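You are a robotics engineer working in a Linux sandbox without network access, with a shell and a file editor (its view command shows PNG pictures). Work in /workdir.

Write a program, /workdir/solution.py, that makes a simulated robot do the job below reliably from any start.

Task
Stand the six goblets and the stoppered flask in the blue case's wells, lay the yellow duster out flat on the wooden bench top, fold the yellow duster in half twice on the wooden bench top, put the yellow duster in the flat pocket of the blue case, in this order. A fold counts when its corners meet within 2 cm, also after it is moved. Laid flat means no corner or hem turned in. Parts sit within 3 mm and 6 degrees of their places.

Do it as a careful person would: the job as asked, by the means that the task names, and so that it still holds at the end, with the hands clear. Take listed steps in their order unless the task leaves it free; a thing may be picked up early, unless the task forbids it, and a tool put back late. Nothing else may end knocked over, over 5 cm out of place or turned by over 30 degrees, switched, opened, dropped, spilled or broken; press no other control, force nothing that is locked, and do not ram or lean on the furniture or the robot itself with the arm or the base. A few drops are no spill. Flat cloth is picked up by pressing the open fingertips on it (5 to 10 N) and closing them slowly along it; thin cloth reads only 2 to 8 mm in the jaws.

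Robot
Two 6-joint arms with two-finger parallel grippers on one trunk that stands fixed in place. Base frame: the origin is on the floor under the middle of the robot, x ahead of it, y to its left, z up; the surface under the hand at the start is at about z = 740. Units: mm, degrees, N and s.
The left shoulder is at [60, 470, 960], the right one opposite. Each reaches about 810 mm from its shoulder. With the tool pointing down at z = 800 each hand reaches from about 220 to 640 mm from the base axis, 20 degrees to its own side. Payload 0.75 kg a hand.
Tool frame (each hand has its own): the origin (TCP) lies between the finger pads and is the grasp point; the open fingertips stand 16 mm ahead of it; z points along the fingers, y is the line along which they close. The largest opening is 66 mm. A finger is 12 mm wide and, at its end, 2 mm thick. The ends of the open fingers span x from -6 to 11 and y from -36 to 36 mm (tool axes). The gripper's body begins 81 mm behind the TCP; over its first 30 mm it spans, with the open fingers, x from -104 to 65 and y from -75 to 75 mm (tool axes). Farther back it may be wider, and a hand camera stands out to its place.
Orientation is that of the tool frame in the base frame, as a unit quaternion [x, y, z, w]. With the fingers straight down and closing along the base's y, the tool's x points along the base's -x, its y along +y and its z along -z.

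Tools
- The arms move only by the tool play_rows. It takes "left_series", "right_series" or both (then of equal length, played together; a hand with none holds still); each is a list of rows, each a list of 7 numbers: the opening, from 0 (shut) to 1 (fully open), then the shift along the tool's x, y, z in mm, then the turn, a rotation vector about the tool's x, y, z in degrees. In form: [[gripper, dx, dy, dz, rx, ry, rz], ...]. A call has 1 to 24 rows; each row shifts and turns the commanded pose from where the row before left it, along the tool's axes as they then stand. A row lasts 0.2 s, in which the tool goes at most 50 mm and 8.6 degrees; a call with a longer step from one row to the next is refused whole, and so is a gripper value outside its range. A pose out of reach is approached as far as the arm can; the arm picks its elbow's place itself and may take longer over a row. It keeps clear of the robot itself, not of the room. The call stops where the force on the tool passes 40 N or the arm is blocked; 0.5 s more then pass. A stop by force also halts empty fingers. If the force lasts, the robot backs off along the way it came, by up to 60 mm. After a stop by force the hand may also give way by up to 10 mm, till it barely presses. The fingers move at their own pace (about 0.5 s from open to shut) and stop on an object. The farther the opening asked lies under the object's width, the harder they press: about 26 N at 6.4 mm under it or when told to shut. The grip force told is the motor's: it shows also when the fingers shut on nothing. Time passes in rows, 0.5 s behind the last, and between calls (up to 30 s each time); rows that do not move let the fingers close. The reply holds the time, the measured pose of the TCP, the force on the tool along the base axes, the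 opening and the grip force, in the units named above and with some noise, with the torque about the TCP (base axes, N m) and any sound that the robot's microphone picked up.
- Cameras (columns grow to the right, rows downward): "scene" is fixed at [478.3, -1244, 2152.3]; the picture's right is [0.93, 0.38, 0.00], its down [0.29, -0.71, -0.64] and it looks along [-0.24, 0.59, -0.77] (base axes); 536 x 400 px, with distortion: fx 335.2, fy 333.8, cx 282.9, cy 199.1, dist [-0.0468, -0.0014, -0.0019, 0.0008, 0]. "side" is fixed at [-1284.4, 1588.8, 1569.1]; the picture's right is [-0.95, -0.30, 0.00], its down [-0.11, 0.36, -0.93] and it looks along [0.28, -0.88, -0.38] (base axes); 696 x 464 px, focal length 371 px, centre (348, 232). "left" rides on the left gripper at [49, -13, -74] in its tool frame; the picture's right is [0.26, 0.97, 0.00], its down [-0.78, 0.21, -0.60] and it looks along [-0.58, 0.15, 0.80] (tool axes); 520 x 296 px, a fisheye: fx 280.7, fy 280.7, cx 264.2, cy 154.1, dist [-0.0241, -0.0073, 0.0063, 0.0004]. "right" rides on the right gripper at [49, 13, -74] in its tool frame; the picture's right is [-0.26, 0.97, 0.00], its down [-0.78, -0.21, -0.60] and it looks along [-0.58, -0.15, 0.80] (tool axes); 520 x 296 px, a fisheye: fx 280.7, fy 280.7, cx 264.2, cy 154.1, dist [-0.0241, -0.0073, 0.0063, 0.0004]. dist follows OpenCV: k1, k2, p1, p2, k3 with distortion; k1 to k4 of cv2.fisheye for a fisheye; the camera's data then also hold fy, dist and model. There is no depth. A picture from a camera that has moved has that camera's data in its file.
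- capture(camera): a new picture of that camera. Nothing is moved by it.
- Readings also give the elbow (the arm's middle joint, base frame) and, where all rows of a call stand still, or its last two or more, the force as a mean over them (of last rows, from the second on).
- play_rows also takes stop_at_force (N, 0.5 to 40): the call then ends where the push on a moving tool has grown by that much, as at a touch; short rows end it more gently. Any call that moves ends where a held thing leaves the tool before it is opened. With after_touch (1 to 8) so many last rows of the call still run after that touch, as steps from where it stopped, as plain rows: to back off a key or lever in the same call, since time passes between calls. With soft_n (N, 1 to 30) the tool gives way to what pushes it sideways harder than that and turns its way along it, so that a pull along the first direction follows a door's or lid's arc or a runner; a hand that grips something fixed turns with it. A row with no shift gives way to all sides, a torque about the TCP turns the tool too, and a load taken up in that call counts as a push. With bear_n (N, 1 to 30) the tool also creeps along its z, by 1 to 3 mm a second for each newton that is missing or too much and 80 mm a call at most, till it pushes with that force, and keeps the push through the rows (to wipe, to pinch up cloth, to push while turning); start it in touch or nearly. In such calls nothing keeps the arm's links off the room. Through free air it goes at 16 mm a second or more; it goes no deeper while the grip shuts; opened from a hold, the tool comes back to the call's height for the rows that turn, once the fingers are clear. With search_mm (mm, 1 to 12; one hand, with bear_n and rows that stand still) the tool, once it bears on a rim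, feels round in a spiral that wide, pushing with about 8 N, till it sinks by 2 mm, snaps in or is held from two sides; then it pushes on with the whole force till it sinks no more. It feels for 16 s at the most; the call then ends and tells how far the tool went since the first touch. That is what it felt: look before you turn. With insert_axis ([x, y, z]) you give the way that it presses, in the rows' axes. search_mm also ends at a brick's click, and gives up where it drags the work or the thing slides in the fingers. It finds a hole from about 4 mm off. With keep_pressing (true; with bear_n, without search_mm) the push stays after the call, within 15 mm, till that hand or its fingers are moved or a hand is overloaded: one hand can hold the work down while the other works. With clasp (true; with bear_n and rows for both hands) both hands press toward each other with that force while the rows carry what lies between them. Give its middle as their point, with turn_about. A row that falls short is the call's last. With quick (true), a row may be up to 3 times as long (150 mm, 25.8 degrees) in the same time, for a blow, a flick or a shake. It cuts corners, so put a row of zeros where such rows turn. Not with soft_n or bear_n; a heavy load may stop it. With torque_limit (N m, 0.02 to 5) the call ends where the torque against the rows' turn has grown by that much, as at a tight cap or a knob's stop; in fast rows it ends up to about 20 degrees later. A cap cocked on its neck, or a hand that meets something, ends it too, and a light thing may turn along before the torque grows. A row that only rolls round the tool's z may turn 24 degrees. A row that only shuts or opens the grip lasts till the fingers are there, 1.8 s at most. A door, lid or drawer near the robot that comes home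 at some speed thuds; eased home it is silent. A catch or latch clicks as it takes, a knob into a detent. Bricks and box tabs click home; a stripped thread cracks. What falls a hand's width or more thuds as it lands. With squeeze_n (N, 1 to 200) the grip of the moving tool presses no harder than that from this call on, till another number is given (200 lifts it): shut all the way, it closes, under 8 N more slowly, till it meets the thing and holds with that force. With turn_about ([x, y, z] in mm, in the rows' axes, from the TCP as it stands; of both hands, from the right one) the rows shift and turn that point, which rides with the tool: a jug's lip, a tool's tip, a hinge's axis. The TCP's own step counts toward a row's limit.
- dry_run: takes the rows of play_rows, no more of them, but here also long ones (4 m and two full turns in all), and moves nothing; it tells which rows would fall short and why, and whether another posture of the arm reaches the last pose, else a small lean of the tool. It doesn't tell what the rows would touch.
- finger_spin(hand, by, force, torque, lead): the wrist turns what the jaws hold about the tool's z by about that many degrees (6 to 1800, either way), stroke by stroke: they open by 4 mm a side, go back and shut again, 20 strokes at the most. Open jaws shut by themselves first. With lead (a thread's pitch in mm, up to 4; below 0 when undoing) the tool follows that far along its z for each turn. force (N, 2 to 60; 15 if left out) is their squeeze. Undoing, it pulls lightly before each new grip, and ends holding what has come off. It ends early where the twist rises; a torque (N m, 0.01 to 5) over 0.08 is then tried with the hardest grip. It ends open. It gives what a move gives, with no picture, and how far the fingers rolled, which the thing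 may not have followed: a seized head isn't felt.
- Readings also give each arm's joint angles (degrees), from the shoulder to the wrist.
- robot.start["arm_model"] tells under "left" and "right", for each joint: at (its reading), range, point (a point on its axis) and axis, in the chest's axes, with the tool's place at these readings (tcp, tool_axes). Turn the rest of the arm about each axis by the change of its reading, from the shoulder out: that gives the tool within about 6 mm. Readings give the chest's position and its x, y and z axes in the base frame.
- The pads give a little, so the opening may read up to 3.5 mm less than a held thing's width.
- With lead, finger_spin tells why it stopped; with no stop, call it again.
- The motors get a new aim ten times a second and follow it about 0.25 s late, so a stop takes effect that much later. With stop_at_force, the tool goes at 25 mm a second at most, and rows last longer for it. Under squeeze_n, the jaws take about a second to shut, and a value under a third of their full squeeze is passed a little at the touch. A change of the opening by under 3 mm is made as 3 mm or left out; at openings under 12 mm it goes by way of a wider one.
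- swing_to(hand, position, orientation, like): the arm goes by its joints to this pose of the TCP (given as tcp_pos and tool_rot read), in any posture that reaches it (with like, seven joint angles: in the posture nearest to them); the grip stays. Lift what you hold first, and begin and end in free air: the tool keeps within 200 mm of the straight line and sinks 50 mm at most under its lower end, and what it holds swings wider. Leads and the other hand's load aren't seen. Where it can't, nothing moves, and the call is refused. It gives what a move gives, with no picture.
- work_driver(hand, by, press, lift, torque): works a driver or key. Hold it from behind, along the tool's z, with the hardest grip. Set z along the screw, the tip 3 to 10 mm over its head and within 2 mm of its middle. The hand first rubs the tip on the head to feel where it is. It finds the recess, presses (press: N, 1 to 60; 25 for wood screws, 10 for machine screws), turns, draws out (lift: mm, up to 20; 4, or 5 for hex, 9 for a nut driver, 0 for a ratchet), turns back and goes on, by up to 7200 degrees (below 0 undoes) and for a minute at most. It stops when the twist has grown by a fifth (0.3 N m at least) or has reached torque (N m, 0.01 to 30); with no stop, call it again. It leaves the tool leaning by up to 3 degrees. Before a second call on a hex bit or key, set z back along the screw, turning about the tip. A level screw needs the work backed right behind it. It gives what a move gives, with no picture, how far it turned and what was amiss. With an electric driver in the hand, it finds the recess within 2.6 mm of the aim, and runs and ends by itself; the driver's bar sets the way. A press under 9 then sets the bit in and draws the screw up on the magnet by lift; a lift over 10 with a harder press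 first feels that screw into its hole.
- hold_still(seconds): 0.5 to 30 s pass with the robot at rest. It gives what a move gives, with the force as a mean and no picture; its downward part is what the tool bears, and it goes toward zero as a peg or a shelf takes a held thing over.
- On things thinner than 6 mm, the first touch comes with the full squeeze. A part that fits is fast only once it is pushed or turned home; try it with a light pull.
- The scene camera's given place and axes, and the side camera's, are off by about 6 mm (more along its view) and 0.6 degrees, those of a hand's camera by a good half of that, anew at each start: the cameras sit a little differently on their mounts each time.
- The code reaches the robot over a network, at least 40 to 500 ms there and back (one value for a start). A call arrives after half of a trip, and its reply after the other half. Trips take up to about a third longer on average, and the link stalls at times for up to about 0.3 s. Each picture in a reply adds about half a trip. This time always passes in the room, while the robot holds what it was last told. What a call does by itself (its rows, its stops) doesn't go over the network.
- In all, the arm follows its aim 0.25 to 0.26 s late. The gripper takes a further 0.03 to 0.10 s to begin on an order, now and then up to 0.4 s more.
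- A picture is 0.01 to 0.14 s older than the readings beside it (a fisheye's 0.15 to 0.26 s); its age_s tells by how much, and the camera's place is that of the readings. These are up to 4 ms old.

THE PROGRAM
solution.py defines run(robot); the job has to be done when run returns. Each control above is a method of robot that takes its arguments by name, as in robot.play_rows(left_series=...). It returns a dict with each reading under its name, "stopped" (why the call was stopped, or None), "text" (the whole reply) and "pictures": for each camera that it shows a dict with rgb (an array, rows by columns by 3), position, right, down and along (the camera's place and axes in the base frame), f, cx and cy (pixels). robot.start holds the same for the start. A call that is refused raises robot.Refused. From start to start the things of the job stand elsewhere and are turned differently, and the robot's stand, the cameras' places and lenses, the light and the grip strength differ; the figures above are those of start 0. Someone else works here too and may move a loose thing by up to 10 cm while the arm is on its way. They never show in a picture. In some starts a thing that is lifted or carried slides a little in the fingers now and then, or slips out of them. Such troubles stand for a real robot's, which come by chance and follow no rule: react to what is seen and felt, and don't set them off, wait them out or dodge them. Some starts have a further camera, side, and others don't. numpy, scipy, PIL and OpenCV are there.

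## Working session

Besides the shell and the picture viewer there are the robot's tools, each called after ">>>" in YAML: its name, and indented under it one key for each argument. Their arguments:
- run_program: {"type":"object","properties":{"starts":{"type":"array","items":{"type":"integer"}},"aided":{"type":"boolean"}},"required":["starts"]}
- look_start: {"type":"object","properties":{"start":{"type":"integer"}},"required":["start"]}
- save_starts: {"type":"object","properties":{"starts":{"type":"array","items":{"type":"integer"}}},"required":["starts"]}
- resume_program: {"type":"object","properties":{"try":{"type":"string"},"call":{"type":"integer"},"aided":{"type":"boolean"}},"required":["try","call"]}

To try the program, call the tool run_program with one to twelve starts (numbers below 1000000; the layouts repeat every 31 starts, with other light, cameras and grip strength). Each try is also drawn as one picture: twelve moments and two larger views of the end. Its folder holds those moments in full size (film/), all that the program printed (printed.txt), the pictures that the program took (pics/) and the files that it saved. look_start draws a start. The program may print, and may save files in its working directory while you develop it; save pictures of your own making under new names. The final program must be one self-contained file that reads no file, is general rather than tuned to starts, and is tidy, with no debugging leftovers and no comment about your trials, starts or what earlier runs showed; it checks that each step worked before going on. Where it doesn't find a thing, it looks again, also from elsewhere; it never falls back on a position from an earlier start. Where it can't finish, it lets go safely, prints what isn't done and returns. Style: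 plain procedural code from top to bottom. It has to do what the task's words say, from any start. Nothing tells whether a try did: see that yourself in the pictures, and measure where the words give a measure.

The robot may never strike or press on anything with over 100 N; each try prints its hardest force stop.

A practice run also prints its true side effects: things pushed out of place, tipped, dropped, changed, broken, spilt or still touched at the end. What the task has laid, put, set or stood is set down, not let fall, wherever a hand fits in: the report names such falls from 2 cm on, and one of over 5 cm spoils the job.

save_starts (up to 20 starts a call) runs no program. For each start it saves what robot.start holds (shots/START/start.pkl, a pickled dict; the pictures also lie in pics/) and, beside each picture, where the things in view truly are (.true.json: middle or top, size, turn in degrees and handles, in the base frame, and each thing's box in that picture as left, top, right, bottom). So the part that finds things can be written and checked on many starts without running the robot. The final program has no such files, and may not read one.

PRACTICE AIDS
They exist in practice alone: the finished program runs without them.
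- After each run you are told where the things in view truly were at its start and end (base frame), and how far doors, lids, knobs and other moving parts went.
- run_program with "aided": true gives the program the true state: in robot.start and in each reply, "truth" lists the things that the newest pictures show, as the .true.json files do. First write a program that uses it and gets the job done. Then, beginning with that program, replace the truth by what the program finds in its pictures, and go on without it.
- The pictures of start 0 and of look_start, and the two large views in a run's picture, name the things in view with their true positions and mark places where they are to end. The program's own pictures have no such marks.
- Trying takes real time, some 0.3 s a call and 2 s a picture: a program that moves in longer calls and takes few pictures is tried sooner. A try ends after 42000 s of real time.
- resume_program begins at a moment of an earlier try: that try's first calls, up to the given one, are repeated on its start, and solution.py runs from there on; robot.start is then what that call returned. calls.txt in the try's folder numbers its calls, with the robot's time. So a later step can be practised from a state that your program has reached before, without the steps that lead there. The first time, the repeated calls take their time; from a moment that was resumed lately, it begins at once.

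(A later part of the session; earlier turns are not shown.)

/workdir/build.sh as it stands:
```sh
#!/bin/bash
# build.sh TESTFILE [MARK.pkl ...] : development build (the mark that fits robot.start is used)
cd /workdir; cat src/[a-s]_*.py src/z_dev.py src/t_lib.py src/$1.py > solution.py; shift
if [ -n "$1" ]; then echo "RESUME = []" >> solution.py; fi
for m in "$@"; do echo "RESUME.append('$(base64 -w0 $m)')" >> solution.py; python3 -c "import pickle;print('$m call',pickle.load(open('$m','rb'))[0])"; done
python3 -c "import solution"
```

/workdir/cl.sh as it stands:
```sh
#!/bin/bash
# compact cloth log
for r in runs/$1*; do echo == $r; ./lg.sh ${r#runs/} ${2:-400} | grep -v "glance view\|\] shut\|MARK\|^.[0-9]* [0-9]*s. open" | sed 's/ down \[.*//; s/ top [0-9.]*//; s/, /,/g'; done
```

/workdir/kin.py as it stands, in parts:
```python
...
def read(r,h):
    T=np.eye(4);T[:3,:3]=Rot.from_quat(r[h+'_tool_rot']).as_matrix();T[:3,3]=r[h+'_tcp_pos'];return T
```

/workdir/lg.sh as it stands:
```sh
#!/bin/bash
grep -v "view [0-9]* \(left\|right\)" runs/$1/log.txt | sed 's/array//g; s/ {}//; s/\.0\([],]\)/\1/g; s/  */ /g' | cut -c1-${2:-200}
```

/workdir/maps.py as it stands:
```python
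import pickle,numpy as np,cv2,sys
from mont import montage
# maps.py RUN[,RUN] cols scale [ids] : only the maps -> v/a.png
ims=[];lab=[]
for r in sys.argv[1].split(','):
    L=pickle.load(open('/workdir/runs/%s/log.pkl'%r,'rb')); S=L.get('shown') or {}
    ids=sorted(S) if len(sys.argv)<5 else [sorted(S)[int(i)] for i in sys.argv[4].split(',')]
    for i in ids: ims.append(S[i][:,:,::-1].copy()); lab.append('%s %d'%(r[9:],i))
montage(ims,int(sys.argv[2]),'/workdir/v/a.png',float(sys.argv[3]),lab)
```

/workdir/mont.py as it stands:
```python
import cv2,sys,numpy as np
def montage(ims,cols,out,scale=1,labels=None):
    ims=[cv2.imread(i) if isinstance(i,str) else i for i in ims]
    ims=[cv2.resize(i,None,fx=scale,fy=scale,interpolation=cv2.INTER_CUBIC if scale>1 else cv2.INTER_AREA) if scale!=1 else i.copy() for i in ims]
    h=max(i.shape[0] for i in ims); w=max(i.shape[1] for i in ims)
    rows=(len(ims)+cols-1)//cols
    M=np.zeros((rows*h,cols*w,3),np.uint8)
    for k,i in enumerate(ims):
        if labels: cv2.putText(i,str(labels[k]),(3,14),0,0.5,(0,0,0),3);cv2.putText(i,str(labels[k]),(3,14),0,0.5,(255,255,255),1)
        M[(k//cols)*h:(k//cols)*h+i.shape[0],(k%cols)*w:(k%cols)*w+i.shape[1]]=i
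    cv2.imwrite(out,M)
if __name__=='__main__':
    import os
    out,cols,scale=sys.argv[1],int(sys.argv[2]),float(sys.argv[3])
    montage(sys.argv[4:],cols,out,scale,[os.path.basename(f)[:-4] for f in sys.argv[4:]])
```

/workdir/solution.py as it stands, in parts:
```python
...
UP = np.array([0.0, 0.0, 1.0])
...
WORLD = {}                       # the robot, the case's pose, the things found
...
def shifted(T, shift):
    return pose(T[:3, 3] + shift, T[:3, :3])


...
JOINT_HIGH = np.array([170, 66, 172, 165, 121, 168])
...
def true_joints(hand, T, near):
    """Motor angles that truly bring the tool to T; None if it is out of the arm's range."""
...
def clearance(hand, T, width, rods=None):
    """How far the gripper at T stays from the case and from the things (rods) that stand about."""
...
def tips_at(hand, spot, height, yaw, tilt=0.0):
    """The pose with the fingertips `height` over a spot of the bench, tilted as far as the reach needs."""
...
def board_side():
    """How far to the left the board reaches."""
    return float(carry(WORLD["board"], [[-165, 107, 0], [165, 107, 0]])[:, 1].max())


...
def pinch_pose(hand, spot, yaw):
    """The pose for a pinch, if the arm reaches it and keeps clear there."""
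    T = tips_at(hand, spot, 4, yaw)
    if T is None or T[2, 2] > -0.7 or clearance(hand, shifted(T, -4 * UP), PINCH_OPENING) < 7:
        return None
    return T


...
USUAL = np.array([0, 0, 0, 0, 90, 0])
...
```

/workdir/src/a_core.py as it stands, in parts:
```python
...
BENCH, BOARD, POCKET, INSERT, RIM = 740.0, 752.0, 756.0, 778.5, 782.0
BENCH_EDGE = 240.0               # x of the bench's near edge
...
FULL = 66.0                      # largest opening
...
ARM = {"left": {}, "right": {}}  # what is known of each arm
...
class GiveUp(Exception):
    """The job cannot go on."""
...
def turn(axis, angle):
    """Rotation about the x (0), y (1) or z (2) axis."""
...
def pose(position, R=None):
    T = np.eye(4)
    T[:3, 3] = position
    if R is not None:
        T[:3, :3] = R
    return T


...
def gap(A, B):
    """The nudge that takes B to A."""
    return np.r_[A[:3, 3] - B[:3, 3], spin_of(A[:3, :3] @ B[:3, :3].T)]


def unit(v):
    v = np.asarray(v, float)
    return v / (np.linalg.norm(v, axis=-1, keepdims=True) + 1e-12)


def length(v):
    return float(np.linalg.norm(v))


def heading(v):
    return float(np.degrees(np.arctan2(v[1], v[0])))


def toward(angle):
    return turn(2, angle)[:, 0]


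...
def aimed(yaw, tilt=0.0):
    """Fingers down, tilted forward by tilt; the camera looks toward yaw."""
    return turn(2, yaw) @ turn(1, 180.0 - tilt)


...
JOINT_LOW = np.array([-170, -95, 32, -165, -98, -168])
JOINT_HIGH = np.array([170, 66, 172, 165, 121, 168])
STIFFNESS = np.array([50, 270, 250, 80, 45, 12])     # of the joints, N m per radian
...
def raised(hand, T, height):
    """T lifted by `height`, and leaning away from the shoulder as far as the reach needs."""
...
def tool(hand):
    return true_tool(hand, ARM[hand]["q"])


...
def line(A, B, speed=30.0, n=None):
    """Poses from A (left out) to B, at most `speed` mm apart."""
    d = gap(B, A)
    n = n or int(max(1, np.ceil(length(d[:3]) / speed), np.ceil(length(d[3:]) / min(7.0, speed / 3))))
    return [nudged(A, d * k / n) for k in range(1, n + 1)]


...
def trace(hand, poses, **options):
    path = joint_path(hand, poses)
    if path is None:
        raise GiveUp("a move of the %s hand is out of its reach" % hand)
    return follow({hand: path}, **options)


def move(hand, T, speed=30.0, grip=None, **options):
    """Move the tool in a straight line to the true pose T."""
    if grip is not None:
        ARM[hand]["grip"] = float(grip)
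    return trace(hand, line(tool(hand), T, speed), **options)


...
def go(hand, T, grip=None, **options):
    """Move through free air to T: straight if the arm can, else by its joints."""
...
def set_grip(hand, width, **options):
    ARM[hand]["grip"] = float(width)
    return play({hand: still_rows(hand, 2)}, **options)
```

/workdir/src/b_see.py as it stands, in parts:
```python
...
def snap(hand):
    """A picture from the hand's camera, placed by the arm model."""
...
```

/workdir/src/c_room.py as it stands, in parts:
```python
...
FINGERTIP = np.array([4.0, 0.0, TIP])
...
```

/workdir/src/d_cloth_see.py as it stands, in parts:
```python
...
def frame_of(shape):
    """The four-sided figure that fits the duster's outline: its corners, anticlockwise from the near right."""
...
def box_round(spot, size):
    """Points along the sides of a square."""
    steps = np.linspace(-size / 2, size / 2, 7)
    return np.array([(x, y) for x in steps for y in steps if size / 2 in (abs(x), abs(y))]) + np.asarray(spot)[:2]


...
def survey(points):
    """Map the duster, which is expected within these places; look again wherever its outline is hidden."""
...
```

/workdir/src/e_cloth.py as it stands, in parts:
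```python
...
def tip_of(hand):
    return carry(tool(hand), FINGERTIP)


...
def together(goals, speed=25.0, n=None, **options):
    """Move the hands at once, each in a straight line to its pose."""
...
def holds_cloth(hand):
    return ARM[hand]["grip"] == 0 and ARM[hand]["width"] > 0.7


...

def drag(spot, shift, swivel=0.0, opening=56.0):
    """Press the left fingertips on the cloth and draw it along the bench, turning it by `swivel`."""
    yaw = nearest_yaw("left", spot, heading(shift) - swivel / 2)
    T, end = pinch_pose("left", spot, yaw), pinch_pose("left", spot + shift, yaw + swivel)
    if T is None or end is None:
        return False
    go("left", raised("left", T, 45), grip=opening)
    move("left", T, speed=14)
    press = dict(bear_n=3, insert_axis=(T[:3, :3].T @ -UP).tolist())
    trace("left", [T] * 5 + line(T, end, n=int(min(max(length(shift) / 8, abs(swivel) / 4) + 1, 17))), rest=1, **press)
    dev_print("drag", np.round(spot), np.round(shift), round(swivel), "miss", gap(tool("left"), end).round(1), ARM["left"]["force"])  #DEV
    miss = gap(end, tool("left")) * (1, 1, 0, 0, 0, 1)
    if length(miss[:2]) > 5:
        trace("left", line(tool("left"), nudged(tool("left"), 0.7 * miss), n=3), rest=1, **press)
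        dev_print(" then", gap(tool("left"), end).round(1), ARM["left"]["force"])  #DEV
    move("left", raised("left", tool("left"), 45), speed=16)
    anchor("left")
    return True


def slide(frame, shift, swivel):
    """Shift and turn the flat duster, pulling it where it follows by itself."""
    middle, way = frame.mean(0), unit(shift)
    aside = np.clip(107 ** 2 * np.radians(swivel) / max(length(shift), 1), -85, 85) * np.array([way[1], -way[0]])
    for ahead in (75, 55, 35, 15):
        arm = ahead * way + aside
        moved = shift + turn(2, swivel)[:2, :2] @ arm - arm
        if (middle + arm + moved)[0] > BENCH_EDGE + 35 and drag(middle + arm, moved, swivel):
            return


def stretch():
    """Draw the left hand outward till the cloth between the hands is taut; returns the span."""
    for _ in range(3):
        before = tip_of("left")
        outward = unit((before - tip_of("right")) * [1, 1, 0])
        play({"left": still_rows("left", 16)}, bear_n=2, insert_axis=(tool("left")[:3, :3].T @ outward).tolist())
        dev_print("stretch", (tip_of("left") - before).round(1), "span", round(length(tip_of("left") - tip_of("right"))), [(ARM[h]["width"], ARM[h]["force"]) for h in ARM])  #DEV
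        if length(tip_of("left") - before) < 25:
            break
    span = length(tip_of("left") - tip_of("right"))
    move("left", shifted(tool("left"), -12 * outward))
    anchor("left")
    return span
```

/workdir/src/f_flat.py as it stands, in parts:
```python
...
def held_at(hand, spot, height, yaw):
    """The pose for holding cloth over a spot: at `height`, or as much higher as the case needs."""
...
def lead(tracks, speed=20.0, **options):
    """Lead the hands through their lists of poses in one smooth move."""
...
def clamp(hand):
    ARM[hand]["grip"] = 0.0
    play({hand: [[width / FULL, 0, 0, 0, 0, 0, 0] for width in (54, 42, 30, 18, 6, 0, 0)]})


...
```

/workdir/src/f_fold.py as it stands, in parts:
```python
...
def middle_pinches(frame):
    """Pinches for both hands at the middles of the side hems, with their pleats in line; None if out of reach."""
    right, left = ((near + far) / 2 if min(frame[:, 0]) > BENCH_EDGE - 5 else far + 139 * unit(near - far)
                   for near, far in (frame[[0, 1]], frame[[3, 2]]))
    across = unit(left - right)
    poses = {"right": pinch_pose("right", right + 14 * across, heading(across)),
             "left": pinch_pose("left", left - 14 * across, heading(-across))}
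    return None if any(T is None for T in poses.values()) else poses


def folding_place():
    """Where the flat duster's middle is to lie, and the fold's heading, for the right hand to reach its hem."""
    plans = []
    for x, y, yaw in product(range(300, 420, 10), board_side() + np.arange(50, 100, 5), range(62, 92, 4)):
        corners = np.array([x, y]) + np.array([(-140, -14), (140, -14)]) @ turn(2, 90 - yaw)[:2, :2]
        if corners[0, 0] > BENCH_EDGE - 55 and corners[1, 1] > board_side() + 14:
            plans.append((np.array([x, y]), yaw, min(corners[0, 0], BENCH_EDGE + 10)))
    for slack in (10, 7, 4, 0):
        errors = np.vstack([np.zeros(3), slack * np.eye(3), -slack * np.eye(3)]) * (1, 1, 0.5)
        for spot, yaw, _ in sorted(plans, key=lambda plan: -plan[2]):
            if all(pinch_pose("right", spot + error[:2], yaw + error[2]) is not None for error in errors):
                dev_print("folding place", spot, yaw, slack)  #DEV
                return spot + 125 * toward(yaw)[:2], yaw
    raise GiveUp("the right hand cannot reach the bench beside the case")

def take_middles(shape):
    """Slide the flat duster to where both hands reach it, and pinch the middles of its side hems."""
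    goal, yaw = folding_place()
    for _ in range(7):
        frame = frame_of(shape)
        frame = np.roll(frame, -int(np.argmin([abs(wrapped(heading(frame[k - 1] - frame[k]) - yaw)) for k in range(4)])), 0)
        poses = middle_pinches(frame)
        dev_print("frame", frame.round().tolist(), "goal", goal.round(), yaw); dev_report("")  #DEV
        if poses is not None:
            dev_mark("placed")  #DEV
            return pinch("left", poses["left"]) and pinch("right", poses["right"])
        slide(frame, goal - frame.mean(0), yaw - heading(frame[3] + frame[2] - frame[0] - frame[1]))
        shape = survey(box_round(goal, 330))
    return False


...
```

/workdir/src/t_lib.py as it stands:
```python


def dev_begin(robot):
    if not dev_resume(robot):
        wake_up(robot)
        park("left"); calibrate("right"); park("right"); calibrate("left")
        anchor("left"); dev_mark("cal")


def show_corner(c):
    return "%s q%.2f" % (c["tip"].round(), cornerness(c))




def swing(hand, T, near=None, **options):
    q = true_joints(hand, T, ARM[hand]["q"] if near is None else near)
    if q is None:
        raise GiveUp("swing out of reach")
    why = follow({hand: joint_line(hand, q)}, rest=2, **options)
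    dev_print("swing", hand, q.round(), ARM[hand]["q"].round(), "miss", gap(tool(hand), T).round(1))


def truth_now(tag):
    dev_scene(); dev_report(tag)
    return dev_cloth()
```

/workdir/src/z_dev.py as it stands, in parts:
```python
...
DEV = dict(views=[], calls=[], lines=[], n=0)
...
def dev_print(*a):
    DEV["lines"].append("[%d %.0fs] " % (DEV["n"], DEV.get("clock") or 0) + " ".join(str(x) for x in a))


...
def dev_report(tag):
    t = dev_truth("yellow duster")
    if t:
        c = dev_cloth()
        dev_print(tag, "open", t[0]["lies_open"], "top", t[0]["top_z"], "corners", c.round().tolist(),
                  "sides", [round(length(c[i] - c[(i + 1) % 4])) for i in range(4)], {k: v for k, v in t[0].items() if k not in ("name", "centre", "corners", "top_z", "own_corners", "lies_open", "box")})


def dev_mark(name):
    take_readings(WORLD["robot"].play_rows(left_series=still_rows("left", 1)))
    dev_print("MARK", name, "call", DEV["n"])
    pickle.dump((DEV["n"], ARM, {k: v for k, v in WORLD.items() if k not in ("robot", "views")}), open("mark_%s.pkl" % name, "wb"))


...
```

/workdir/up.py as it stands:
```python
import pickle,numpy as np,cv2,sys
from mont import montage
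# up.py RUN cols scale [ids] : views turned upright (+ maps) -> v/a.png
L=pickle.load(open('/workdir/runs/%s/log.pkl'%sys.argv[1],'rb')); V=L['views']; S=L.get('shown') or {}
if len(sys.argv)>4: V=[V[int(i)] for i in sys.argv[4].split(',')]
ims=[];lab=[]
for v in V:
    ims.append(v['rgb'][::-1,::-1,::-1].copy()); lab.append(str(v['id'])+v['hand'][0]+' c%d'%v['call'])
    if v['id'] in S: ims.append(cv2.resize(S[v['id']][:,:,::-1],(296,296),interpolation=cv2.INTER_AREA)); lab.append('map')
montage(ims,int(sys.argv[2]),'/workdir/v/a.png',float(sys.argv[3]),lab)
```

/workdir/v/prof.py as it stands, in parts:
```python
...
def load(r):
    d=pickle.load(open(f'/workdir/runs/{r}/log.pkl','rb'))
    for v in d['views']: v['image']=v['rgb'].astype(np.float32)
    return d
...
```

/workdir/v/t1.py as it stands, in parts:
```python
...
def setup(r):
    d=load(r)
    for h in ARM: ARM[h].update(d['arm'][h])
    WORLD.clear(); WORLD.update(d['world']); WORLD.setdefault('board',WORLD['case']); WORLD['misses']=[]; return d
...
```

View /workdir/v/a.png

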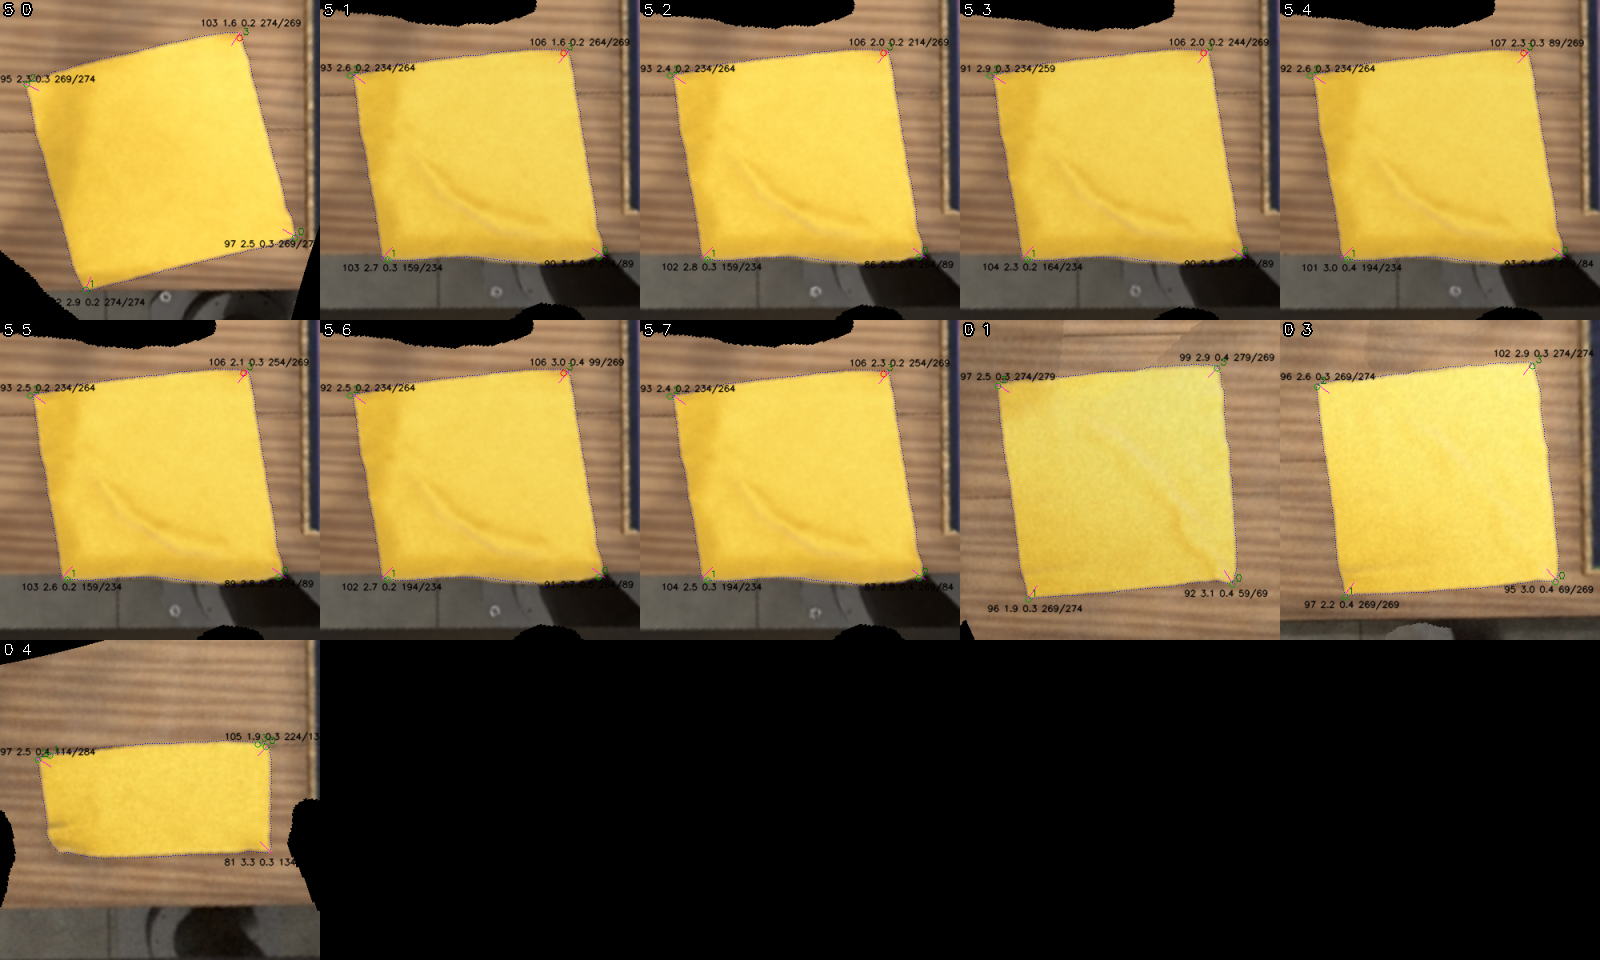

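```bash
cd /workdir/v; ../lg.sh 054_start0 | grep folded; cat > q3.py <<'E'
from t1 import *
import solution as S
d=setup('049_start5'); WORLD['rods']=[]; bs=board_side(); print(bs)
for lim in (66,68.5):
  S.JOINT_HIGH[1]=lim
  print('q1',lim, list(range(280,400,10)))
  for y in range(125,215,10):
    row=[]
    for x in range(280,400,10):
        ok=[yaw for yaw in range(40,124,4) if pinch_pose('right',(x,y),yaw) is not None]
        row.append('%3d-%3d'%(ok[0],ok[-1]) if ok else '   .   ')
    print(y,' '.join(row))
for x,y,yaw in ((330,150,80),(350,150,80),(370,150,75),(350,170,70)):
    T=tips_at('right',(x,y),4,yaw); print(x,y,T is not None and (round(np.degrees(np.arccos(-T[2,2]))),true_joints('right',T,USUAL).round(),round(clearance('right',shifted(T,-4*UP),36))))
E
python q3.py
```

```text
93.59842563416352
q1 66 [280, 290, 300, 310, 320, 330, 340, 350, 360, 370, 380, 390]
125  92-116  96-104    .       .       .       .       .       .       .       .       .       .   
135  76-112  76-104  80- 96  84- 96  88- 92    .       .       .       .       .       .       .   
145  68-104  60-100  60- 96  72- 92  72- 96  88- 92    .       .       .       .       .       .   
155  72- 96  56- 88  56- 84  64- 72  64- 64  88- 88    .       .       .       .       .       .   
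165  76- 88  60- 84  44- 76  52- 72  56- 64    .       .       .       .       .       .       .   
175  76- 88  64- 84  52- 76  44- 68  48- 64  52- 60    .       .       .       .       .       .   
185  76- 88  68- 84  56- 76  52- 72  56- 64    .       .       .       .       .       .       .   
195  80- 88  72- 84  64- 76    .       .       .       .       .       .       .       .       .   
205    .       .       .       .       .       .       .       .       .       .       .       .   
q1 68.5 [280, 290, 300, 310, 320, 330, 340, 350, 360, 370, 380, 390]
125  88-116  92-104  92- 92    .       .       .       .       .       .       .       .       .   
135  72-116  72-108  76-100  80- 96  80- 96  84- 92    .       .       .       .       .       .   
145  64-108  52-104  60-104  60-100  72- 96  72- 92  80- 92  88- 88    .       .       .       .   
155  72-100  52- 96  48- 92  52-100  56- 96  88- 92  84- 92  76- 88    .       .       .       .   
165  72- 88  56- 84  40- 76  44- 72  44- 64  52- 56    .       .       .       .       .       .   
175  76- 88  64- 84  48- 76  40- 68  44- 64  44- 60  48- 52    .       .       .       .       .   
185  76- 88  64- 84  56- 76  48- 72  48- 68  52- 60  56- 56    .       .       .       .       .   
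195  80- 88  68- 84  60- 76  56- 72  60- 68    .       .       .       .       .       .       .   
205  80- 84  72- 80  68- 72    .       .       .       .       .       .       .       .       .   
330 150 (28, array([ 64.,  65.,  44.,   9.,  44., -17.]), 8)
350 150 (32, array([ 62.,  65.,  46.,  14.,  39., -23.]), 7)
370 150 (36, array([ 61.,  64.,  49.,  14.,  33., -20.]), 1)
350 170 (38, array([65., 65., 48.,  6., 29., -6.]), -2)grep: runs/054_start0/log.txt: No such file or directory
```

```bash
cd /workdir
sed -i 's/JOINT_HIGH = np.array(\[170, 66,/JOINT_HIGH = np.array([170, 68,/' src/a_core.py
python - <<'E'
p='src/e_cloth.py'; s=open(p).read()
a=s.index("def slide("); b=s.index("def stretch(")
s=s[:a]+'''def slide(frame, shift, swivel):
    """Shift and turn the flat duster, pulling it where it follows by itself."""
    middle, way = frame.mean(0), unit(shift)
    aside = np.clip(107 ** 2 * np.radians(swivel) / max(length(shift), 1), -85, 85) * np.array([way[1], -way[0]])
    for ahead, share in product((85, 65, 45, 25, 0), (1, 0.6, 0.2)):
        arm = ahead * way + share * aside
        moved = shift + turn(2, swivel)[:2, :2] @ arm - arm
        inside = cv2.pointPolygonTest(frame.astype(np.float32), tuple(middle + arm), True)
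        if inside > 36 and min(0, moved[0]) + (middle + arm)[0] > BENCH_EDGE + 25 and drag(middle + arm, moved, swivel):
            return


'''+s[b:]
open(p,'w').write(s)
p='src/f_fold.py'; s=open(p).read()
a=s.index("    across = unit(left - right)"); b=s.index("def take_middles")
s=s[:a]+'''    across = unit(left - right)
    for off, inset in product((0, -5, 5, -10, 10), (14, 22, 30, 9)):
        poses = {"right": pinch_pose("right", right + inset * across, heading(across) + off),
                 "left": pinch_pose("left", left - 14 * across, heading(-across))}
        if all(T is not None for T in poses.values()):
            return poses
    return None


def folding_place(yaw):
    """Where the flat duster's middle is to lie for the right hand to reach the middle of its right hem."""
    y = board_side() + 56
    for x in range(395, 295, -5):
        if pinch_pose("right", (x + 18, y), yaw) is not None:
            return np.array([x, y]) + 122 * toward(yaw)[:2]
    raise GiveUp("the right hand cannot reach the bench beside the case")


'''+s[b:]
s=s.replace("    goal, yaw = folding_place()\n","    yaw = 86\n    goal = folding_place(yaw)\n")
s+='''

def bench_end():
    return float(WORLD["board"][1, 3]) + 717


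def sloping(spot, height, lean, yaw=0.0):
    """The left hand's pose with its fingers leaning to the left (or right) and closing in that plane."""
    R = turn(2, yaw) @ turn(0, lean) @ aimed(0)
    return pose(np.array([spot[0], spot[1], BENCH + height]) - R @ FINGERTIP, R)


def lengthwise(frame):
    """The heading in which the folded duster's sides run nearest to the left."""
    return heading(frame[3] + frame[2] - frame[0] - frame[1])


def slide_to_end(shape, size):
    """Draw the folded duster along the bench till its left end sticks out over the bench's end."""
    for _ in range(8):
        frame = frame_of(shape)
        end = (frame[2] + frame[3]) / 2
        shift = np.array([np.clip(end[0], 370, 450), bench_end() + 30]) - end
        swivel = 90 - lengthwise(frame)
        dev_print("frame", frame.round().tolist(), shift.round(), round(swivel)); dev_report("")  #DEV
        if abs(shift[1]) < 5 and abs(swivel) < 5:
            return frame
        if shift[1] > 150:
            shift = shift * min(1, 170 / length(shift), (shift[1] - 40) / shift[1])
        along = toward(lengthwise(frame))[:2]
        arm = -58 * along if shift[1] > 0 else -(size - 40) * along
        drag(end + arm, shift + turn(2, swivel)[:2, :2] @ arm - arm, swivel, across=True)
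        shape = survey(frame + shift)
    return None


def clamp_end(frame, inset):
    """Clamp the end that sticks out, `inset` from its far side; returns the pose, or None."""
    yaw, side = lengthwise(frame) - 90, unit(frame[3] - frame[2])
    spot = frame[2] + inset * side
    spot = spot + (bench_end() + 7 - spot[1]) * toward(yaw + 90)[:2]
    T = sloping(spot, 4, -45, yaw)
    before = shifted(T, -60 * T[:3, 2])
    go("left", shifted(before, 60 * UP), grip=FULL)
    trace("left", line(tool("left"), before) + line(before, T, 12), rest=2)
    dev_print("clamp", gap(tool("left"), T).round(1), ARM["left"]["q"].round()); snap("left"); dev_report("before")  #DEV
    clamp("left")
    snap("left"); dev_print("tip", tip_of("left").round(1), ARM["left"]["width"], ARM["left"]["force"]); dev_report("clamped")  #DEV
    return holds_cloth("left")


def unclamp():
    set_grip("left", 16)
    T = tool("left")
    trace("left", line(T, shifted(T, -45 * T[:3, 2]), 9))
    move("left", shifted(tool("left"), 60 * UP))


def second_fold(frame):
    """Carry the clamped end of the strip over to its other end."""
    yaw, tip = lengthwise(frame) - 90, tip_of("left")[:2]
    way = -toward(yaw + 90)[:2]
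    reach = (frame.mean(0) - tip) @ way
    middle = tip + reach * way
    arc = [sloping(middle - reach * np.cos(a) * way, 4 + 4 * a / np.pi + 0.86 * reach * np.sin(a), -45 + 95 * a / np.pi, yaw)
           for a in np.linspace(0, np.pi, 29)[1:]]
    for part in (arc[:14], arc[14:22], arc[22:]):
        trace("left", part, rest=1)
        snap("left"); dev_print("tip", tip_of("left").round(1)); dev_report("arc")  #DEV
    unclamp()
'''
open(p,'w').write(s)
p='src/e_cloth.py'; s=open(p).read()
s=s.replace("def drag(spot, shift, swivel=0.0, opening=56.0):","def drag(spot, shift, swivel=0.0, opening=56.0, across=False):")
s=s.replace("""heading(shift) - swivel / 2)
""","""(90 if across else heading(shift)) - swivel / 2)
""")
s=s.replace("max(length(shift) / 8,","max(length(shift) / 10,")
open(p,'w').write(s)
E
cat > src/t_f2.py <<'E'

def main(robot):
    dev_begin(robot)
    if not holds_cloth("left"):
        shape = survey(box_round((360, board_side() + 180), 300))
        frame = slide_to_end(shape, 280)
        if frame is None: return
        WORLD["frame"] = frame; dev_mark("atend")
        if not clamp_end(frame, 52): return
        dev_mark("clamped")
    frame = WORLD["frame"]
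    second_fold(frame)
    shape = survey(box_round(frame.mean(0) - (0, 70), 190)); dev_report("folded")
    dev_print("frame", frame_of(shape).round().tolist()); dev_mark("fold2")
E
./build.sh t_f2 runs/054_start0/mark_fold1.pkl; ./lg.sh 054_start0 | grep folded; python - <<'E'
import json,glob
for s in (0,1,5):
    t=json.load(open(glob.glob('/workdir/shots/%d/pics/*scene.true.json'%s)[0]))
    t=t if isinstance(t,list) else t.get('things',t)
    print([x for x in t if 'bench' in x['name'] or 'case'==x['name'][-4:]])
E
cd v; cat > q3.py <<'E'
from t1 import *
for r in ('049_start5','054_start0'):
    d=setup(r); WORLD['rods']=[]; e=bench_end(); print(e, folding_place(86))
    for x in (380,440,500):
      for y,h,l in ((e+50,106,-45),(e+7,4,-45),(e-110,105,0),(e-227,8,50),(e-260,100,50)):
        T=sloping((x,y),h,l); q=true_joints('left',T,USUAL); print(x,round(y),None if q is None else q.round(),round(clearance('left',T,0)),end=' | ')
      print()
E
python q3.py
```

```text
runs/054_start0/mark_fold1.pkl call 170
[169 336s] folded open 0.5 top 762.0 corners [[420, 47, 743], [409, 317, 741], [404, 332, 741], [423, 57, 744]] sides [270, 16, 275, 11]
[{'name': 'wooden bench top', 'top': [630.0, 10.0, 740.0], 'size': [1180.0, 780.0], 'yaw': 90.0}, {'name': 'flat pocket of the blue case', 'top': [384.0, -117.0, 756.0], 'size': [190.0, 179.0], 'yaw': 90.0}, {'name': 'blue presentation case', 'centre': [445.0, -117.0, 767.0], 'size': [200.0, 310.0, 30.0], 'yaw': -90.0, 'tilt': 0, 'foot_top_z': [752.0, 782.0], 'box': [325, 189, 393, 239]}]
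[{'name': 'wooden bench top', 'top': [630.0, 60.0, 740.0], 'size': [1180.0, 780.0], 'yaw': 90.0}, {'name': 'flat pocket of the blue case', 'top': [384.0, -67.0, 756.0], 'size': [190.0, 179.0], 'yaw': 90.0}, {'name': 'blue presentation case', 'centre': [445.0, -67.0, 767.0], 'size': [200.0, 310.0, 30.0], 'yaw': -90.0, 'tilt': 0, 'foot_top_z': [752.0, 782.0], 'box': [307, 183, 378, 232]}]
[{'name': 'wooden bench top', 'top': [630.0, 110.0, 740.0], 'size': [1180.0, 780.0], 'yaw': 90.0}, {'name': 'flat pocket of the blue case', 'top': [385.0, -17.0, 756.0], 'size': [190.0, 179.0], 'yaw': 90.0}, {'name': 'blue presentation case', 'centre': [445.0, -17.0, 767.0], 'size': [200.0, 310.0, 30.0], 'yaw': -90.0, 'tilt': 0, 'foot_top_z': [752.0, 782.0], 'box': [95, 228, 185, 292]}]
702.5408052752956 [343.5 271.3]
380 753 [-53.  50.  60.  29. 107. -53.] 117 | 380 710 [-50.  55.  73.  30.  90. -58.] 15 | 380 593 [-21.  11. 116.   3.  53. -20.] 167 | 380 476 [ 25.  39. 115. -48.  65.  65.] 9 | 380 443 [ 29.  26. 113. -41.  77.  55.] 101 | 
440 753 [-48.  62.  37.  34. 114. -43.] 117 | 440 710 [-45.  63.  55.  33.  96. -51.] 15 | 440 593 [-18.  20. 102.   3.  58. -17.] 194 | 440 476 [ 21.  44. 101. -47.  69.  56.] 9 | 440 443 [ 25.  33.  99. -42.  80.  48.] 101 | 
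500 753 None 117 | 500 710 None 15 | 500 593 [-16.  30.  86.   3.  65. -14.] 194 | 500 476 [ 19.  51.  85. -46.  74.  48.] 9 | 500 443 [ 22.  41.  83. -43.  84.  41.] 101 | 
608.0600764721815 [403.5 178.5]
380 658 [-45.  36.  88.  31.  90. -57.] 117 | 380 615 [-41.  45.  96.  35.  74. -63.] 15 | 380 498 [ -4.   8. 121.   1.  50.  -6.] 167 | 380 381 [ 38.  44. 102. -38.  73.  60.] 9 | 380 348 [ 41.  34.  98. -34.  86.  53.] 101 | 
440 658 [-40.  44.  74.  34.  94. -50.] 117 | 440 615 [-37.  51.  82.  36.  79. -56.] 15 | 440 498 [ -3.  17. 107.   1.  54.  -6.] 194 | 440 381 [ 33.  50.  88. -40.  78.  53.] 9 | 440 348 [ 37.  41.  84. -37.  90.  46.] 101 | 
500 658 [-36.  54.  53.  37. 100. -41.] 117 | 500 615 [-33.  59.  64.  38.  85. -47.] 15 | 500 498 [-3. 27. 91.  1. 61. -5.] 194 | 500 381 [ 30.  57.  71. -41.  83.  44.] 9 | 500 348 [ 33.  50.  66. -39.  94.  38.] 101 | 
```

```bash
cd /workdir && sed -i 's/np.clip(end\[0\], 370, 450)/np.clip(end[0], 350, 420)/; s/return float(WORLD\["board"\]\[1, 3\]) + 717/return float(carry(WORLD["board"], [-45, 717, 0])[1])/' src/f_fold.py && ./build.sh t_f2 runs/054_start0/mark_fold1.pkl
```

```text
runs/054_start0/mark_fold1.pkl call 170
```

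>>> resume_program:
  try: "054_start0"
  call: 170
  aided: true

```text
start 0: the program ran to its end; ended at 409 s after 39 calls; force stops 0; side effects: none; picture: runs/055_start0/film.png
truly, at the start (base frame, mm): small goblet middle [298.0, -294.0, 782.0], turned -166.0 degrees; small goblet middle [320.0, -360.0, 782.0], turned -90.0 degrees; small goblet middle [403.0, -401.0, 782.0], turned -44.0 degrees; small goblet middle [371.0, -333.0, 782.0], turned 104.0 degrees; small goblet middle [476.0, -309.0, 782.0], turned 21.0 degrees; small goblet middle [460.0, -360.0, 782.0], turned -90.0 degrees; engraved flask middle [555.0, -275.0, 805.0], turned -90.0 degrees; flask stopper middle [586.0, -402.0, 771.0], turned -147.0 degrees; yellow duster middle [487.0, 283.0, 756.0], its own corners [[417.0, 275.0, 741.0], [419.0, 335.0, 764.0], [610.0, 336.0, 741.0], [460.0, 209.0, 745.0]], 25% lying open; wooden bench top top [630.0, 10.0, 740.0], turned 90.0 degrees; flat pocket of the blue case top [384.0, -117.0, 756.0], turned 90.0 degrees; goblet set board middle [445.0, -210.0, 753.0], turned -90.0 degrees; blue presentation case middle [445.0, -117.0, 767.0], turned -90.0 degrees; goblet set leaflet middle [797.0, -202.0, 873.0], turned -97.0 degrees
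truly, at the end (base frame, mm): small goblet middle [298.0, -294.0, 782.0], turned -166.0 degrees; small goblet middle [320.0, -360.0, 782.0], turned -90.0 degrees; small goblet middle [403.0, -401.0, 782.0], turned -44.0 degrees; small goblet middle [371.0, -333.0, 782.0], turned 104.0 degrees; small goblet middle [476.0, -309.0, 782.0], turned 21.0 degrees; small goblet middle [460.0, -360.0, 782.0], turned -90.0 degrees; engraved flask middle [555.0, -275.0, 805.0], turned -90.0 degrees; flask stopper middle [586.0, -402.0, 771.0], turned -147.0 degrees; yellow duster middle [363.0, 412.0, 746.0], its own corners [[415.0, 343.0, 741.0], [424.0, 351.0, 745.0], [415.0, 332.0, 750.0], [420.0, 352.0, 741.0]], 25% lying open; wooden bench top top [630.0, 10.0, 740.0], turned 90.0 degrees; flat pocket of the blue case top [384.0, -117.0, 756.0], turned 90.0 degrees; goblet set board middle [445.0, -210.0, 753.0], turned -90.0 degrees; blue presentation case middle [445.0, -117.0, 767.0], turned -90.0 degrees
```

```bash
cd /workdir && ./cl.sh 055; python maps.py 055_start0 6 0.7 && cp v/a.png v/b.png && python up.py 055_start0 3 0.8 -6,-5,-4,-3,-2,-1 && python - <<'E'
import cv2,numpy as np
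a=cv2.imread('/workdir/v/b.png');b=cv2.imread('/workdir/v/a.png'); W=max(a.shape[1],b.shape[1])
cv2.imwrite('/workdir/v/a.png',np.vstack([np.pad(i,((0,0),(0,W-i.shape[1]),(0,0))) for i in (a,b)]))
E
```

```text
== runs/055_start0
[172 339s] map view 0 n 1 area 39361.0 open 0.5
[172 339s] frame [[287,40],[432,40],[413,334],[280,315]] [ 3. 313.] -2
[175 350s] drag [349. 266.] [ -1. 170.] -2 miss [ 8.6 -7.5 -0.8 -0.4 -2. 0.2] [ 6.1 -5.2 12. ]
[176 351s] then [ 8. -0.6 0.1 -0.7 -3.3 0. ] [ 5.9 -3.9 8.3]
[182 360s] map view 2 n 2 area 39849.0 open 0.51
[182 360s] frame [[274,213],[415,202],[422,492],[286,496]] [ 0. 143.] 2
[185 370s] drag [352. 436.] [ 2. 143.] 2 miss [ 4.3 0.2 -1.6 -0.1 -0.4 -0.1] [-6.5 -3.1 4.7]
[190 379s] map view 3 n 1 area 40115.0 open 0.51
[190 379s] frame [[273,355],[416,342],[426,634],[290,636]] [0. 2.] 3
[193 387s] clamp [ 0.3 1.4 -0.9 0.3 -0.2 -0. ] [-41. 45. 96. 33. 75. -65.]
[194 387s] before open 0.51 corners [[400,347,743],[418,617,741],[415,632,737],[404,358,745]] sides [270,16,275,11]
[196 389s] tip [373. 614. 744.5] 2.2 [0.2 0.8 4.4]
[196 389s] clamped open 0.5 corners [[400,347,743],[418,617,742],[413,631,746],[404,358,745]] sides [270,15,273,11]
[199 394s] tip [368.9 490.2 853.8]
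[199 394s] arc open 0.3 corners [[400,351,743],[413,479,855],[410,480,867],[405,361,745]] sides [170,12,171,10]
[201 397s] tip [363.1 393.7 814.1]
[201 397s] arc open 0.25 corners [[401,352,743],[407,379,807],[404,374,819],[405,361,745]] sides [70,13,75,10]
[203 399s] tip [361.2 366.6 748.7]
[203 399s] arc open 0.25 corners [[401,352,741],[408,358,745],[399,341,751],[406,361,741]] sides [10,20,23,10]
[208 408s] map view 9 n 1 area 20446.0 open 0.25
[208 408s] folded open 0.25 corners [[400,350,741],[409,359,745],[401,339,750],[405,360,741]] sides [13,22,22,10]
[208 408s] frame [[271,359],[411,336],[424,486],[280,493]]
[209 409s] real time 176
```

View /workdir/v/a.png

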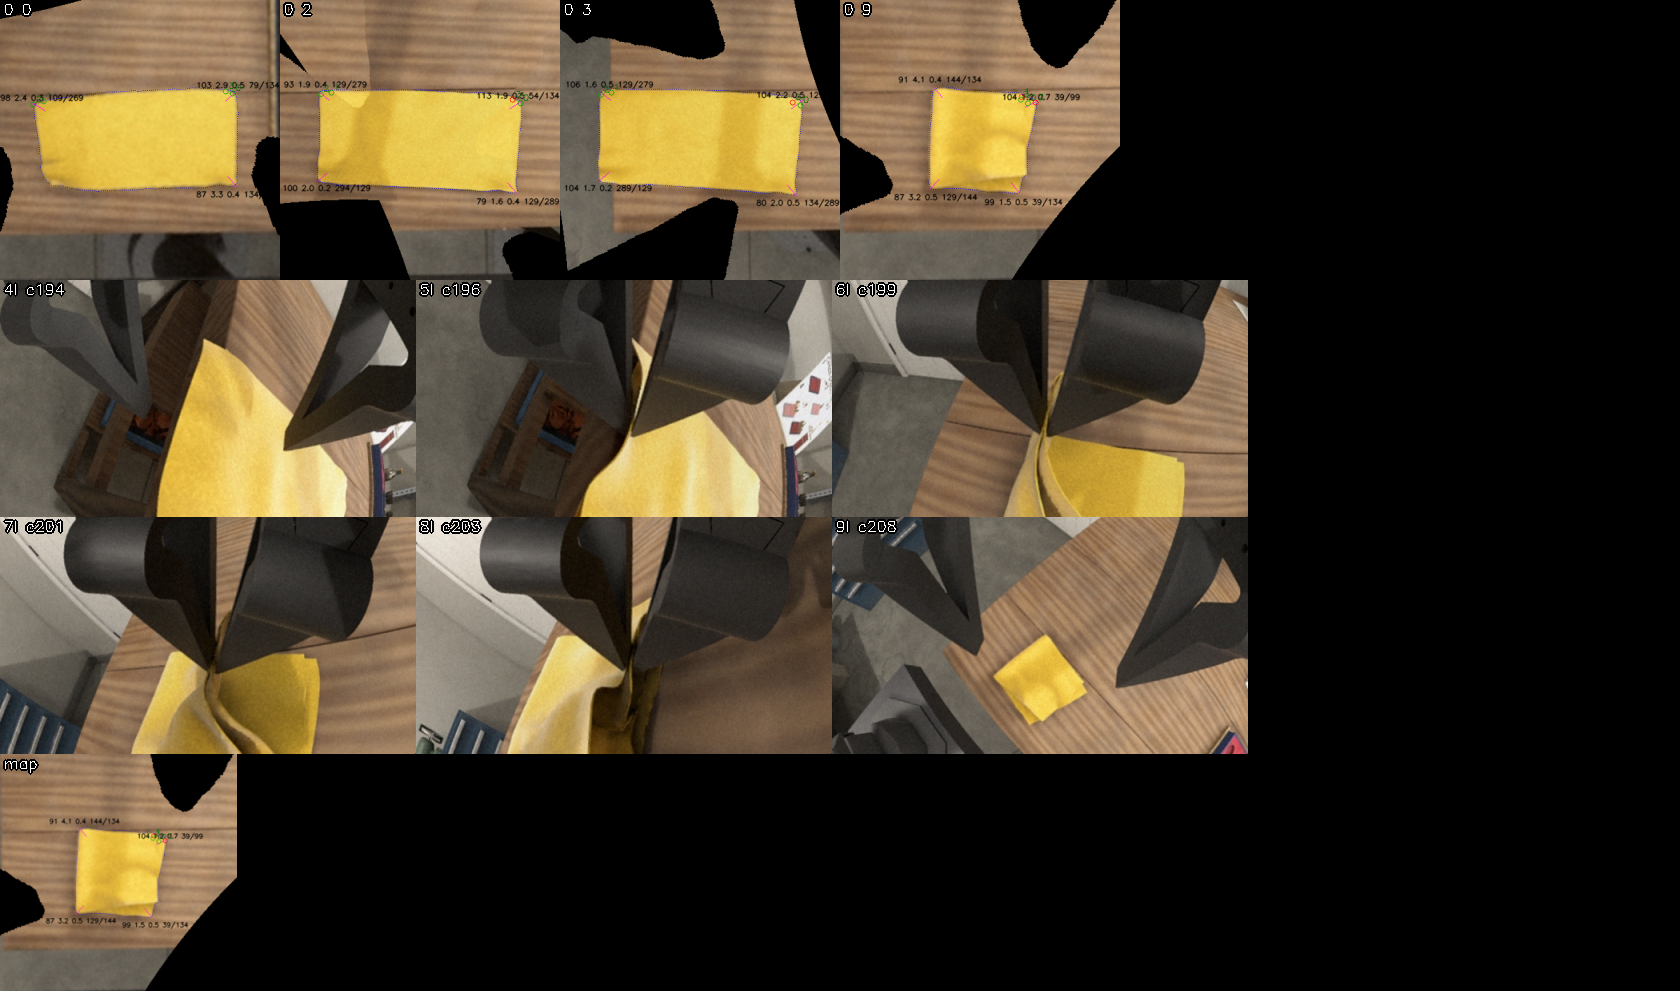

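```bash
cd /workdir
python - <<'E'
import pickle,glob,numpy as np
for f in sorted(glob.glob('runs/*/log.pkl')):
    n=int(f[5:8])
    if n<11 or 30<n<40: continue
    try: L=pickle.load(open(f,'rb'))
    except Exception as e: continue
    last=None
    for c in L['calls']:
        for t in (c[4] or []) if len(c)>4 else []:
            if t['name']=='yellow duster' and t.get('lies_open',0)>=0.93:
                p=np.array(t['own_corners']); s=[round(np.linalg.norm(p[i]-p[(i+1)%4])) for i in range(4)]
                key=(s,round(np.linalg.norm(p[0]-p[2])),round(np.linalg.norm(p[1]-p[3])))
                if last is None or abs(np.array(key[0]+[key[1],key[2]])-np.array(last[0]+[last[1],last[2]])).max()>2:
                    print(f[5:-8],c[0],t['lies_open'],t['top_z'],key,p[:,2]); last=key
E
```

```text
016_start5 143 0.93 760.0 ([250, 266, 243, 273], 385, 343) [746. 741. 746. 740.]
019_start5 154 0.95 754.0 ([258, 266, 223, 249], 390, 308) [745. 754. 741. 741.]
019_start5 168 0.96 758.0 ([262, 270, 254, 274], 389, 361) [746. 752. 741. 741.]
019_start5 169 0.97 756.0 ([261, 269, 258, 275], 389, 362) [746. 753. 741. 741.]
019_start5 175 0.97 753.0 ([258, 270, 269, 273], 392, 364) [746. 753. 741. 741.]
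020_start5 180 0.97 753.0 ([258, 269, 268, 274], 391, 364) [746. 753. 741. 741.]
021_start5 180 0.97 753.0 ([258, 269, 268, 274], 391, 364) [746. 753. 741. 741.]
021_start5 190 0.97 753.0 ([260, 268, 264, 274], 390, 364) [746. 752. 741. 741.]
021_start5 211 0.93 754.0 ([230, 271, 268, 275], 384, 352) [747. 754. 741. 741.]
023_start5 180 0.97 753.0 ([258, 269, 268, 274], 391, 364) [746. 753. 741. 741.]
023_start5 196 0.93 755.0 ([258, 263, 248, 275], 386, 353) [746. 753. 741. 741.]
023_start5 202 0.95 755.0 ([256, 265, 261, 274], 390, 356) [746. 753. 741. 741.]
023_start5 203 0.95 753.0 ([256, 265, 264, 274], 389, 360) [746. 753. 741. 741.]
023_start5 222 0.96 754.0 ([260, 268, 262, 279], 388, 367) [745. 754. 741. 741.]
023_start5 229 0.97 754.0 ([259, 268, 264, 276], 387, 367) [745. 754. 741. 741.]
023_start5 230 0.94 754.0 ([262, 271, 238, 276], 386, 355) [745. 754. 741. 741.]
023_start5 234 0.95 754.0 ([261, 271, 246, 277], 385, 360) [746. 754. 741. 741.]
023_start5 240 0.97 754.0 ([258, 269, 265, 275], 390, 365) [746. 754. 741. 741.]
023_start5 263 0.97 754.0 ([258, 269, 268, 273], 388, 366) [746. 754. 741. 741.]
023_start5 268 0.97 754.0 ([258, 269, 271, 272], 388, 368) [746. 754. 741. 741.]
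023_start5 269 0.97 754.0 ([258, 269, 268, 274], 388, 367) [746. 754. 741. 741.]
030_start5 180 0.97 753.0 ([258, 269, 268, 274], 391, 364) [746. 753. 741. 741.]
030_start5 184 0.93 758.0 ([261, 249, 269, 276], 385, 360) [746. 753. 741. 741.]
030_start5 186 0.94 753.0 ([260, 254, 267, 276], 386, 360) [746. 753. 741. 741.]
030_start5 195 0.93 756.0 ([258, 249, 265, 275], 384, 355) [746. 753. 741. 741.]
030_start5 196 0.94 755.0 ([257, 253, 264, 275], 385, 356) [746. 753. 741. 741.]
030_start5 202 0.93 759.0 ([256, 245, 269, 275], 382, 356) [746. 753. 741. 741.]
030_start5 204 0.94 759.0 ([257, 249, 266, 275], 384, 356) [746. 753. 741. 741.]
030_start5 211 0.93 754.0 ([260, 237, 267, 276], 381, 353) [745. 753. 741. 741.]
030_start5 213 0.93 756.0 ([257, 247, 266, 276], 384, 354) [746. 753. 741. 741.]
047_start5 86 0.93 759.0 ([268, 266, 272, 243], 384, 358) [741. 738. 741. 753.]
049_start5 95 0.93 759.0 ([268, 266, 272, 243], 384, 358) [741. 738. 741. 753.]
049_start5 100 0.95 758.0 ([264, 264, 273, 255], 383, 363) [741. 741. 741. 752.]
049_start5 108 0.96 752.0 ([263, 269, 274, 256], 387, 364) [741. 741. 741. 752.]
049_start5 115 0.98 752.0 ([271, 268, 272, 261], 387, 371) [741. 741. 741. 752.]
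050_start0 108 0.97 749.0 ([258, 271, 276, 267], 384, 374) [741. 741. 741. 741.]
050_start0 116 0.97 751.0 ([255, 273, 274, 269], 384, 374) [741. 741. 741. 741.]
050_start0 117 0.97 751.0 ([255, 270, 275, 270], 384, 373) [741. 741. 741. 741.]
051_start5 122 0.97 752.0 ([269, 267, 272, 260], 386, 369) [741. 741. 741. 752.]
051_start5 134 0.95 752.0 ([266, 261, 270, 260], 384, 363) [741. 741. 741. 752.]
051_start5 143 0.94 752.0 ([262, 243, 274, 263], 386, 350) [741. 742. 741. 752.]
051_start5 144 0.93 753.0 ([258, 244, 273, 263], 386, 346) [741. 742. 741. 752.]
051_start5 145 0.93 770.0 ([253, 247, 273, 264], 386, 346) [741. 752. 741. 752.]
052_start0 124 0.97 751.0 ([255, 270, 275, 270], 384, 373) [741. 741. 741. 741.]
052_start0 134 0.95 754.0 ([258, 245, 275, 271], 383, 358) [741. 741. 741. 741.]
052_start0 135 0.94 770.0 ([263, 235, 275, 271], 384, 353) [741. 743. 741. 741.]
052_start0 140 0.94 771.0 ([259, 234, 275, 269], 380, 352) [741. 744. 741. 741.]
053_start5 122 0.97 752.0 ([269, 267, 272, 260], 386, 369) [741. 741. 741. 752.]
053_start5 126 0.93 753.0 ([267, 245, 268, 260], 385, 349) [741. 715. 741. 753.]
054_start0 124 0.97 751.0 ([255, 270, 275, 270], 384, 373) [741. 741. 741. 741.]
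054_start0 131 0.97 749.0 ([263, 264, 270, 272], 385, 371) [741. 741. 741. 741.]
```

```bash
cd /workdir && cat > src/t_x.py <<'E'

def lay_half(x0, way, y0, dy, span):
    yaws = {"right": 90, "left": -90}
    st = [(0, 170)] + list(HALF_LAYING)
    lead({hand: [held_at(hand, (x0 + way * a, y0 + dy * a / 144 + span * (hand == "left")), h, yaws[hand]) for a, h in st[:1]] for hand in ARM}, 20, rest=5)
    c = truth_now("hang"); dev_print("   d", (c[3] - c[0]).round(), (c[2] - c[1]).round())
    lead({hand: [held_at(hand, (x0 + way * a, y0 + dy * a / 144 + span * (hand == "left")), h, yaws[hand]) for a, h in st] for hand in ARM}, 14)
    c = truth_now("laid"); dev_print("   D", way, dy, (c[3] - c[0]).round(), (c[2] - c[1]).round())
    together({hand: raised(hand, tool(hand), 165) for hand in ARM}, speed=16)

def main(robot):
    dev_begin(robot)
    span = length(tip_of("left") - tip_of("right")); bs = board_side()
    lay_half(440, -1, bs + 80, -30, span)
    lay_half(440, -1, bs + 50, 30, span)
    lay_half(440, -1, bs + 55, 0, span)
    lay_half(290, 1, bs + 55, 0, span)
    lay_half(290, 1, bs + 80, -30, span)
E
./build.sh t_x runs/054_start0/mark_fold1up.pkl
```

```text
runs/054_start0/mark_fold1up.pkl call 161
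```

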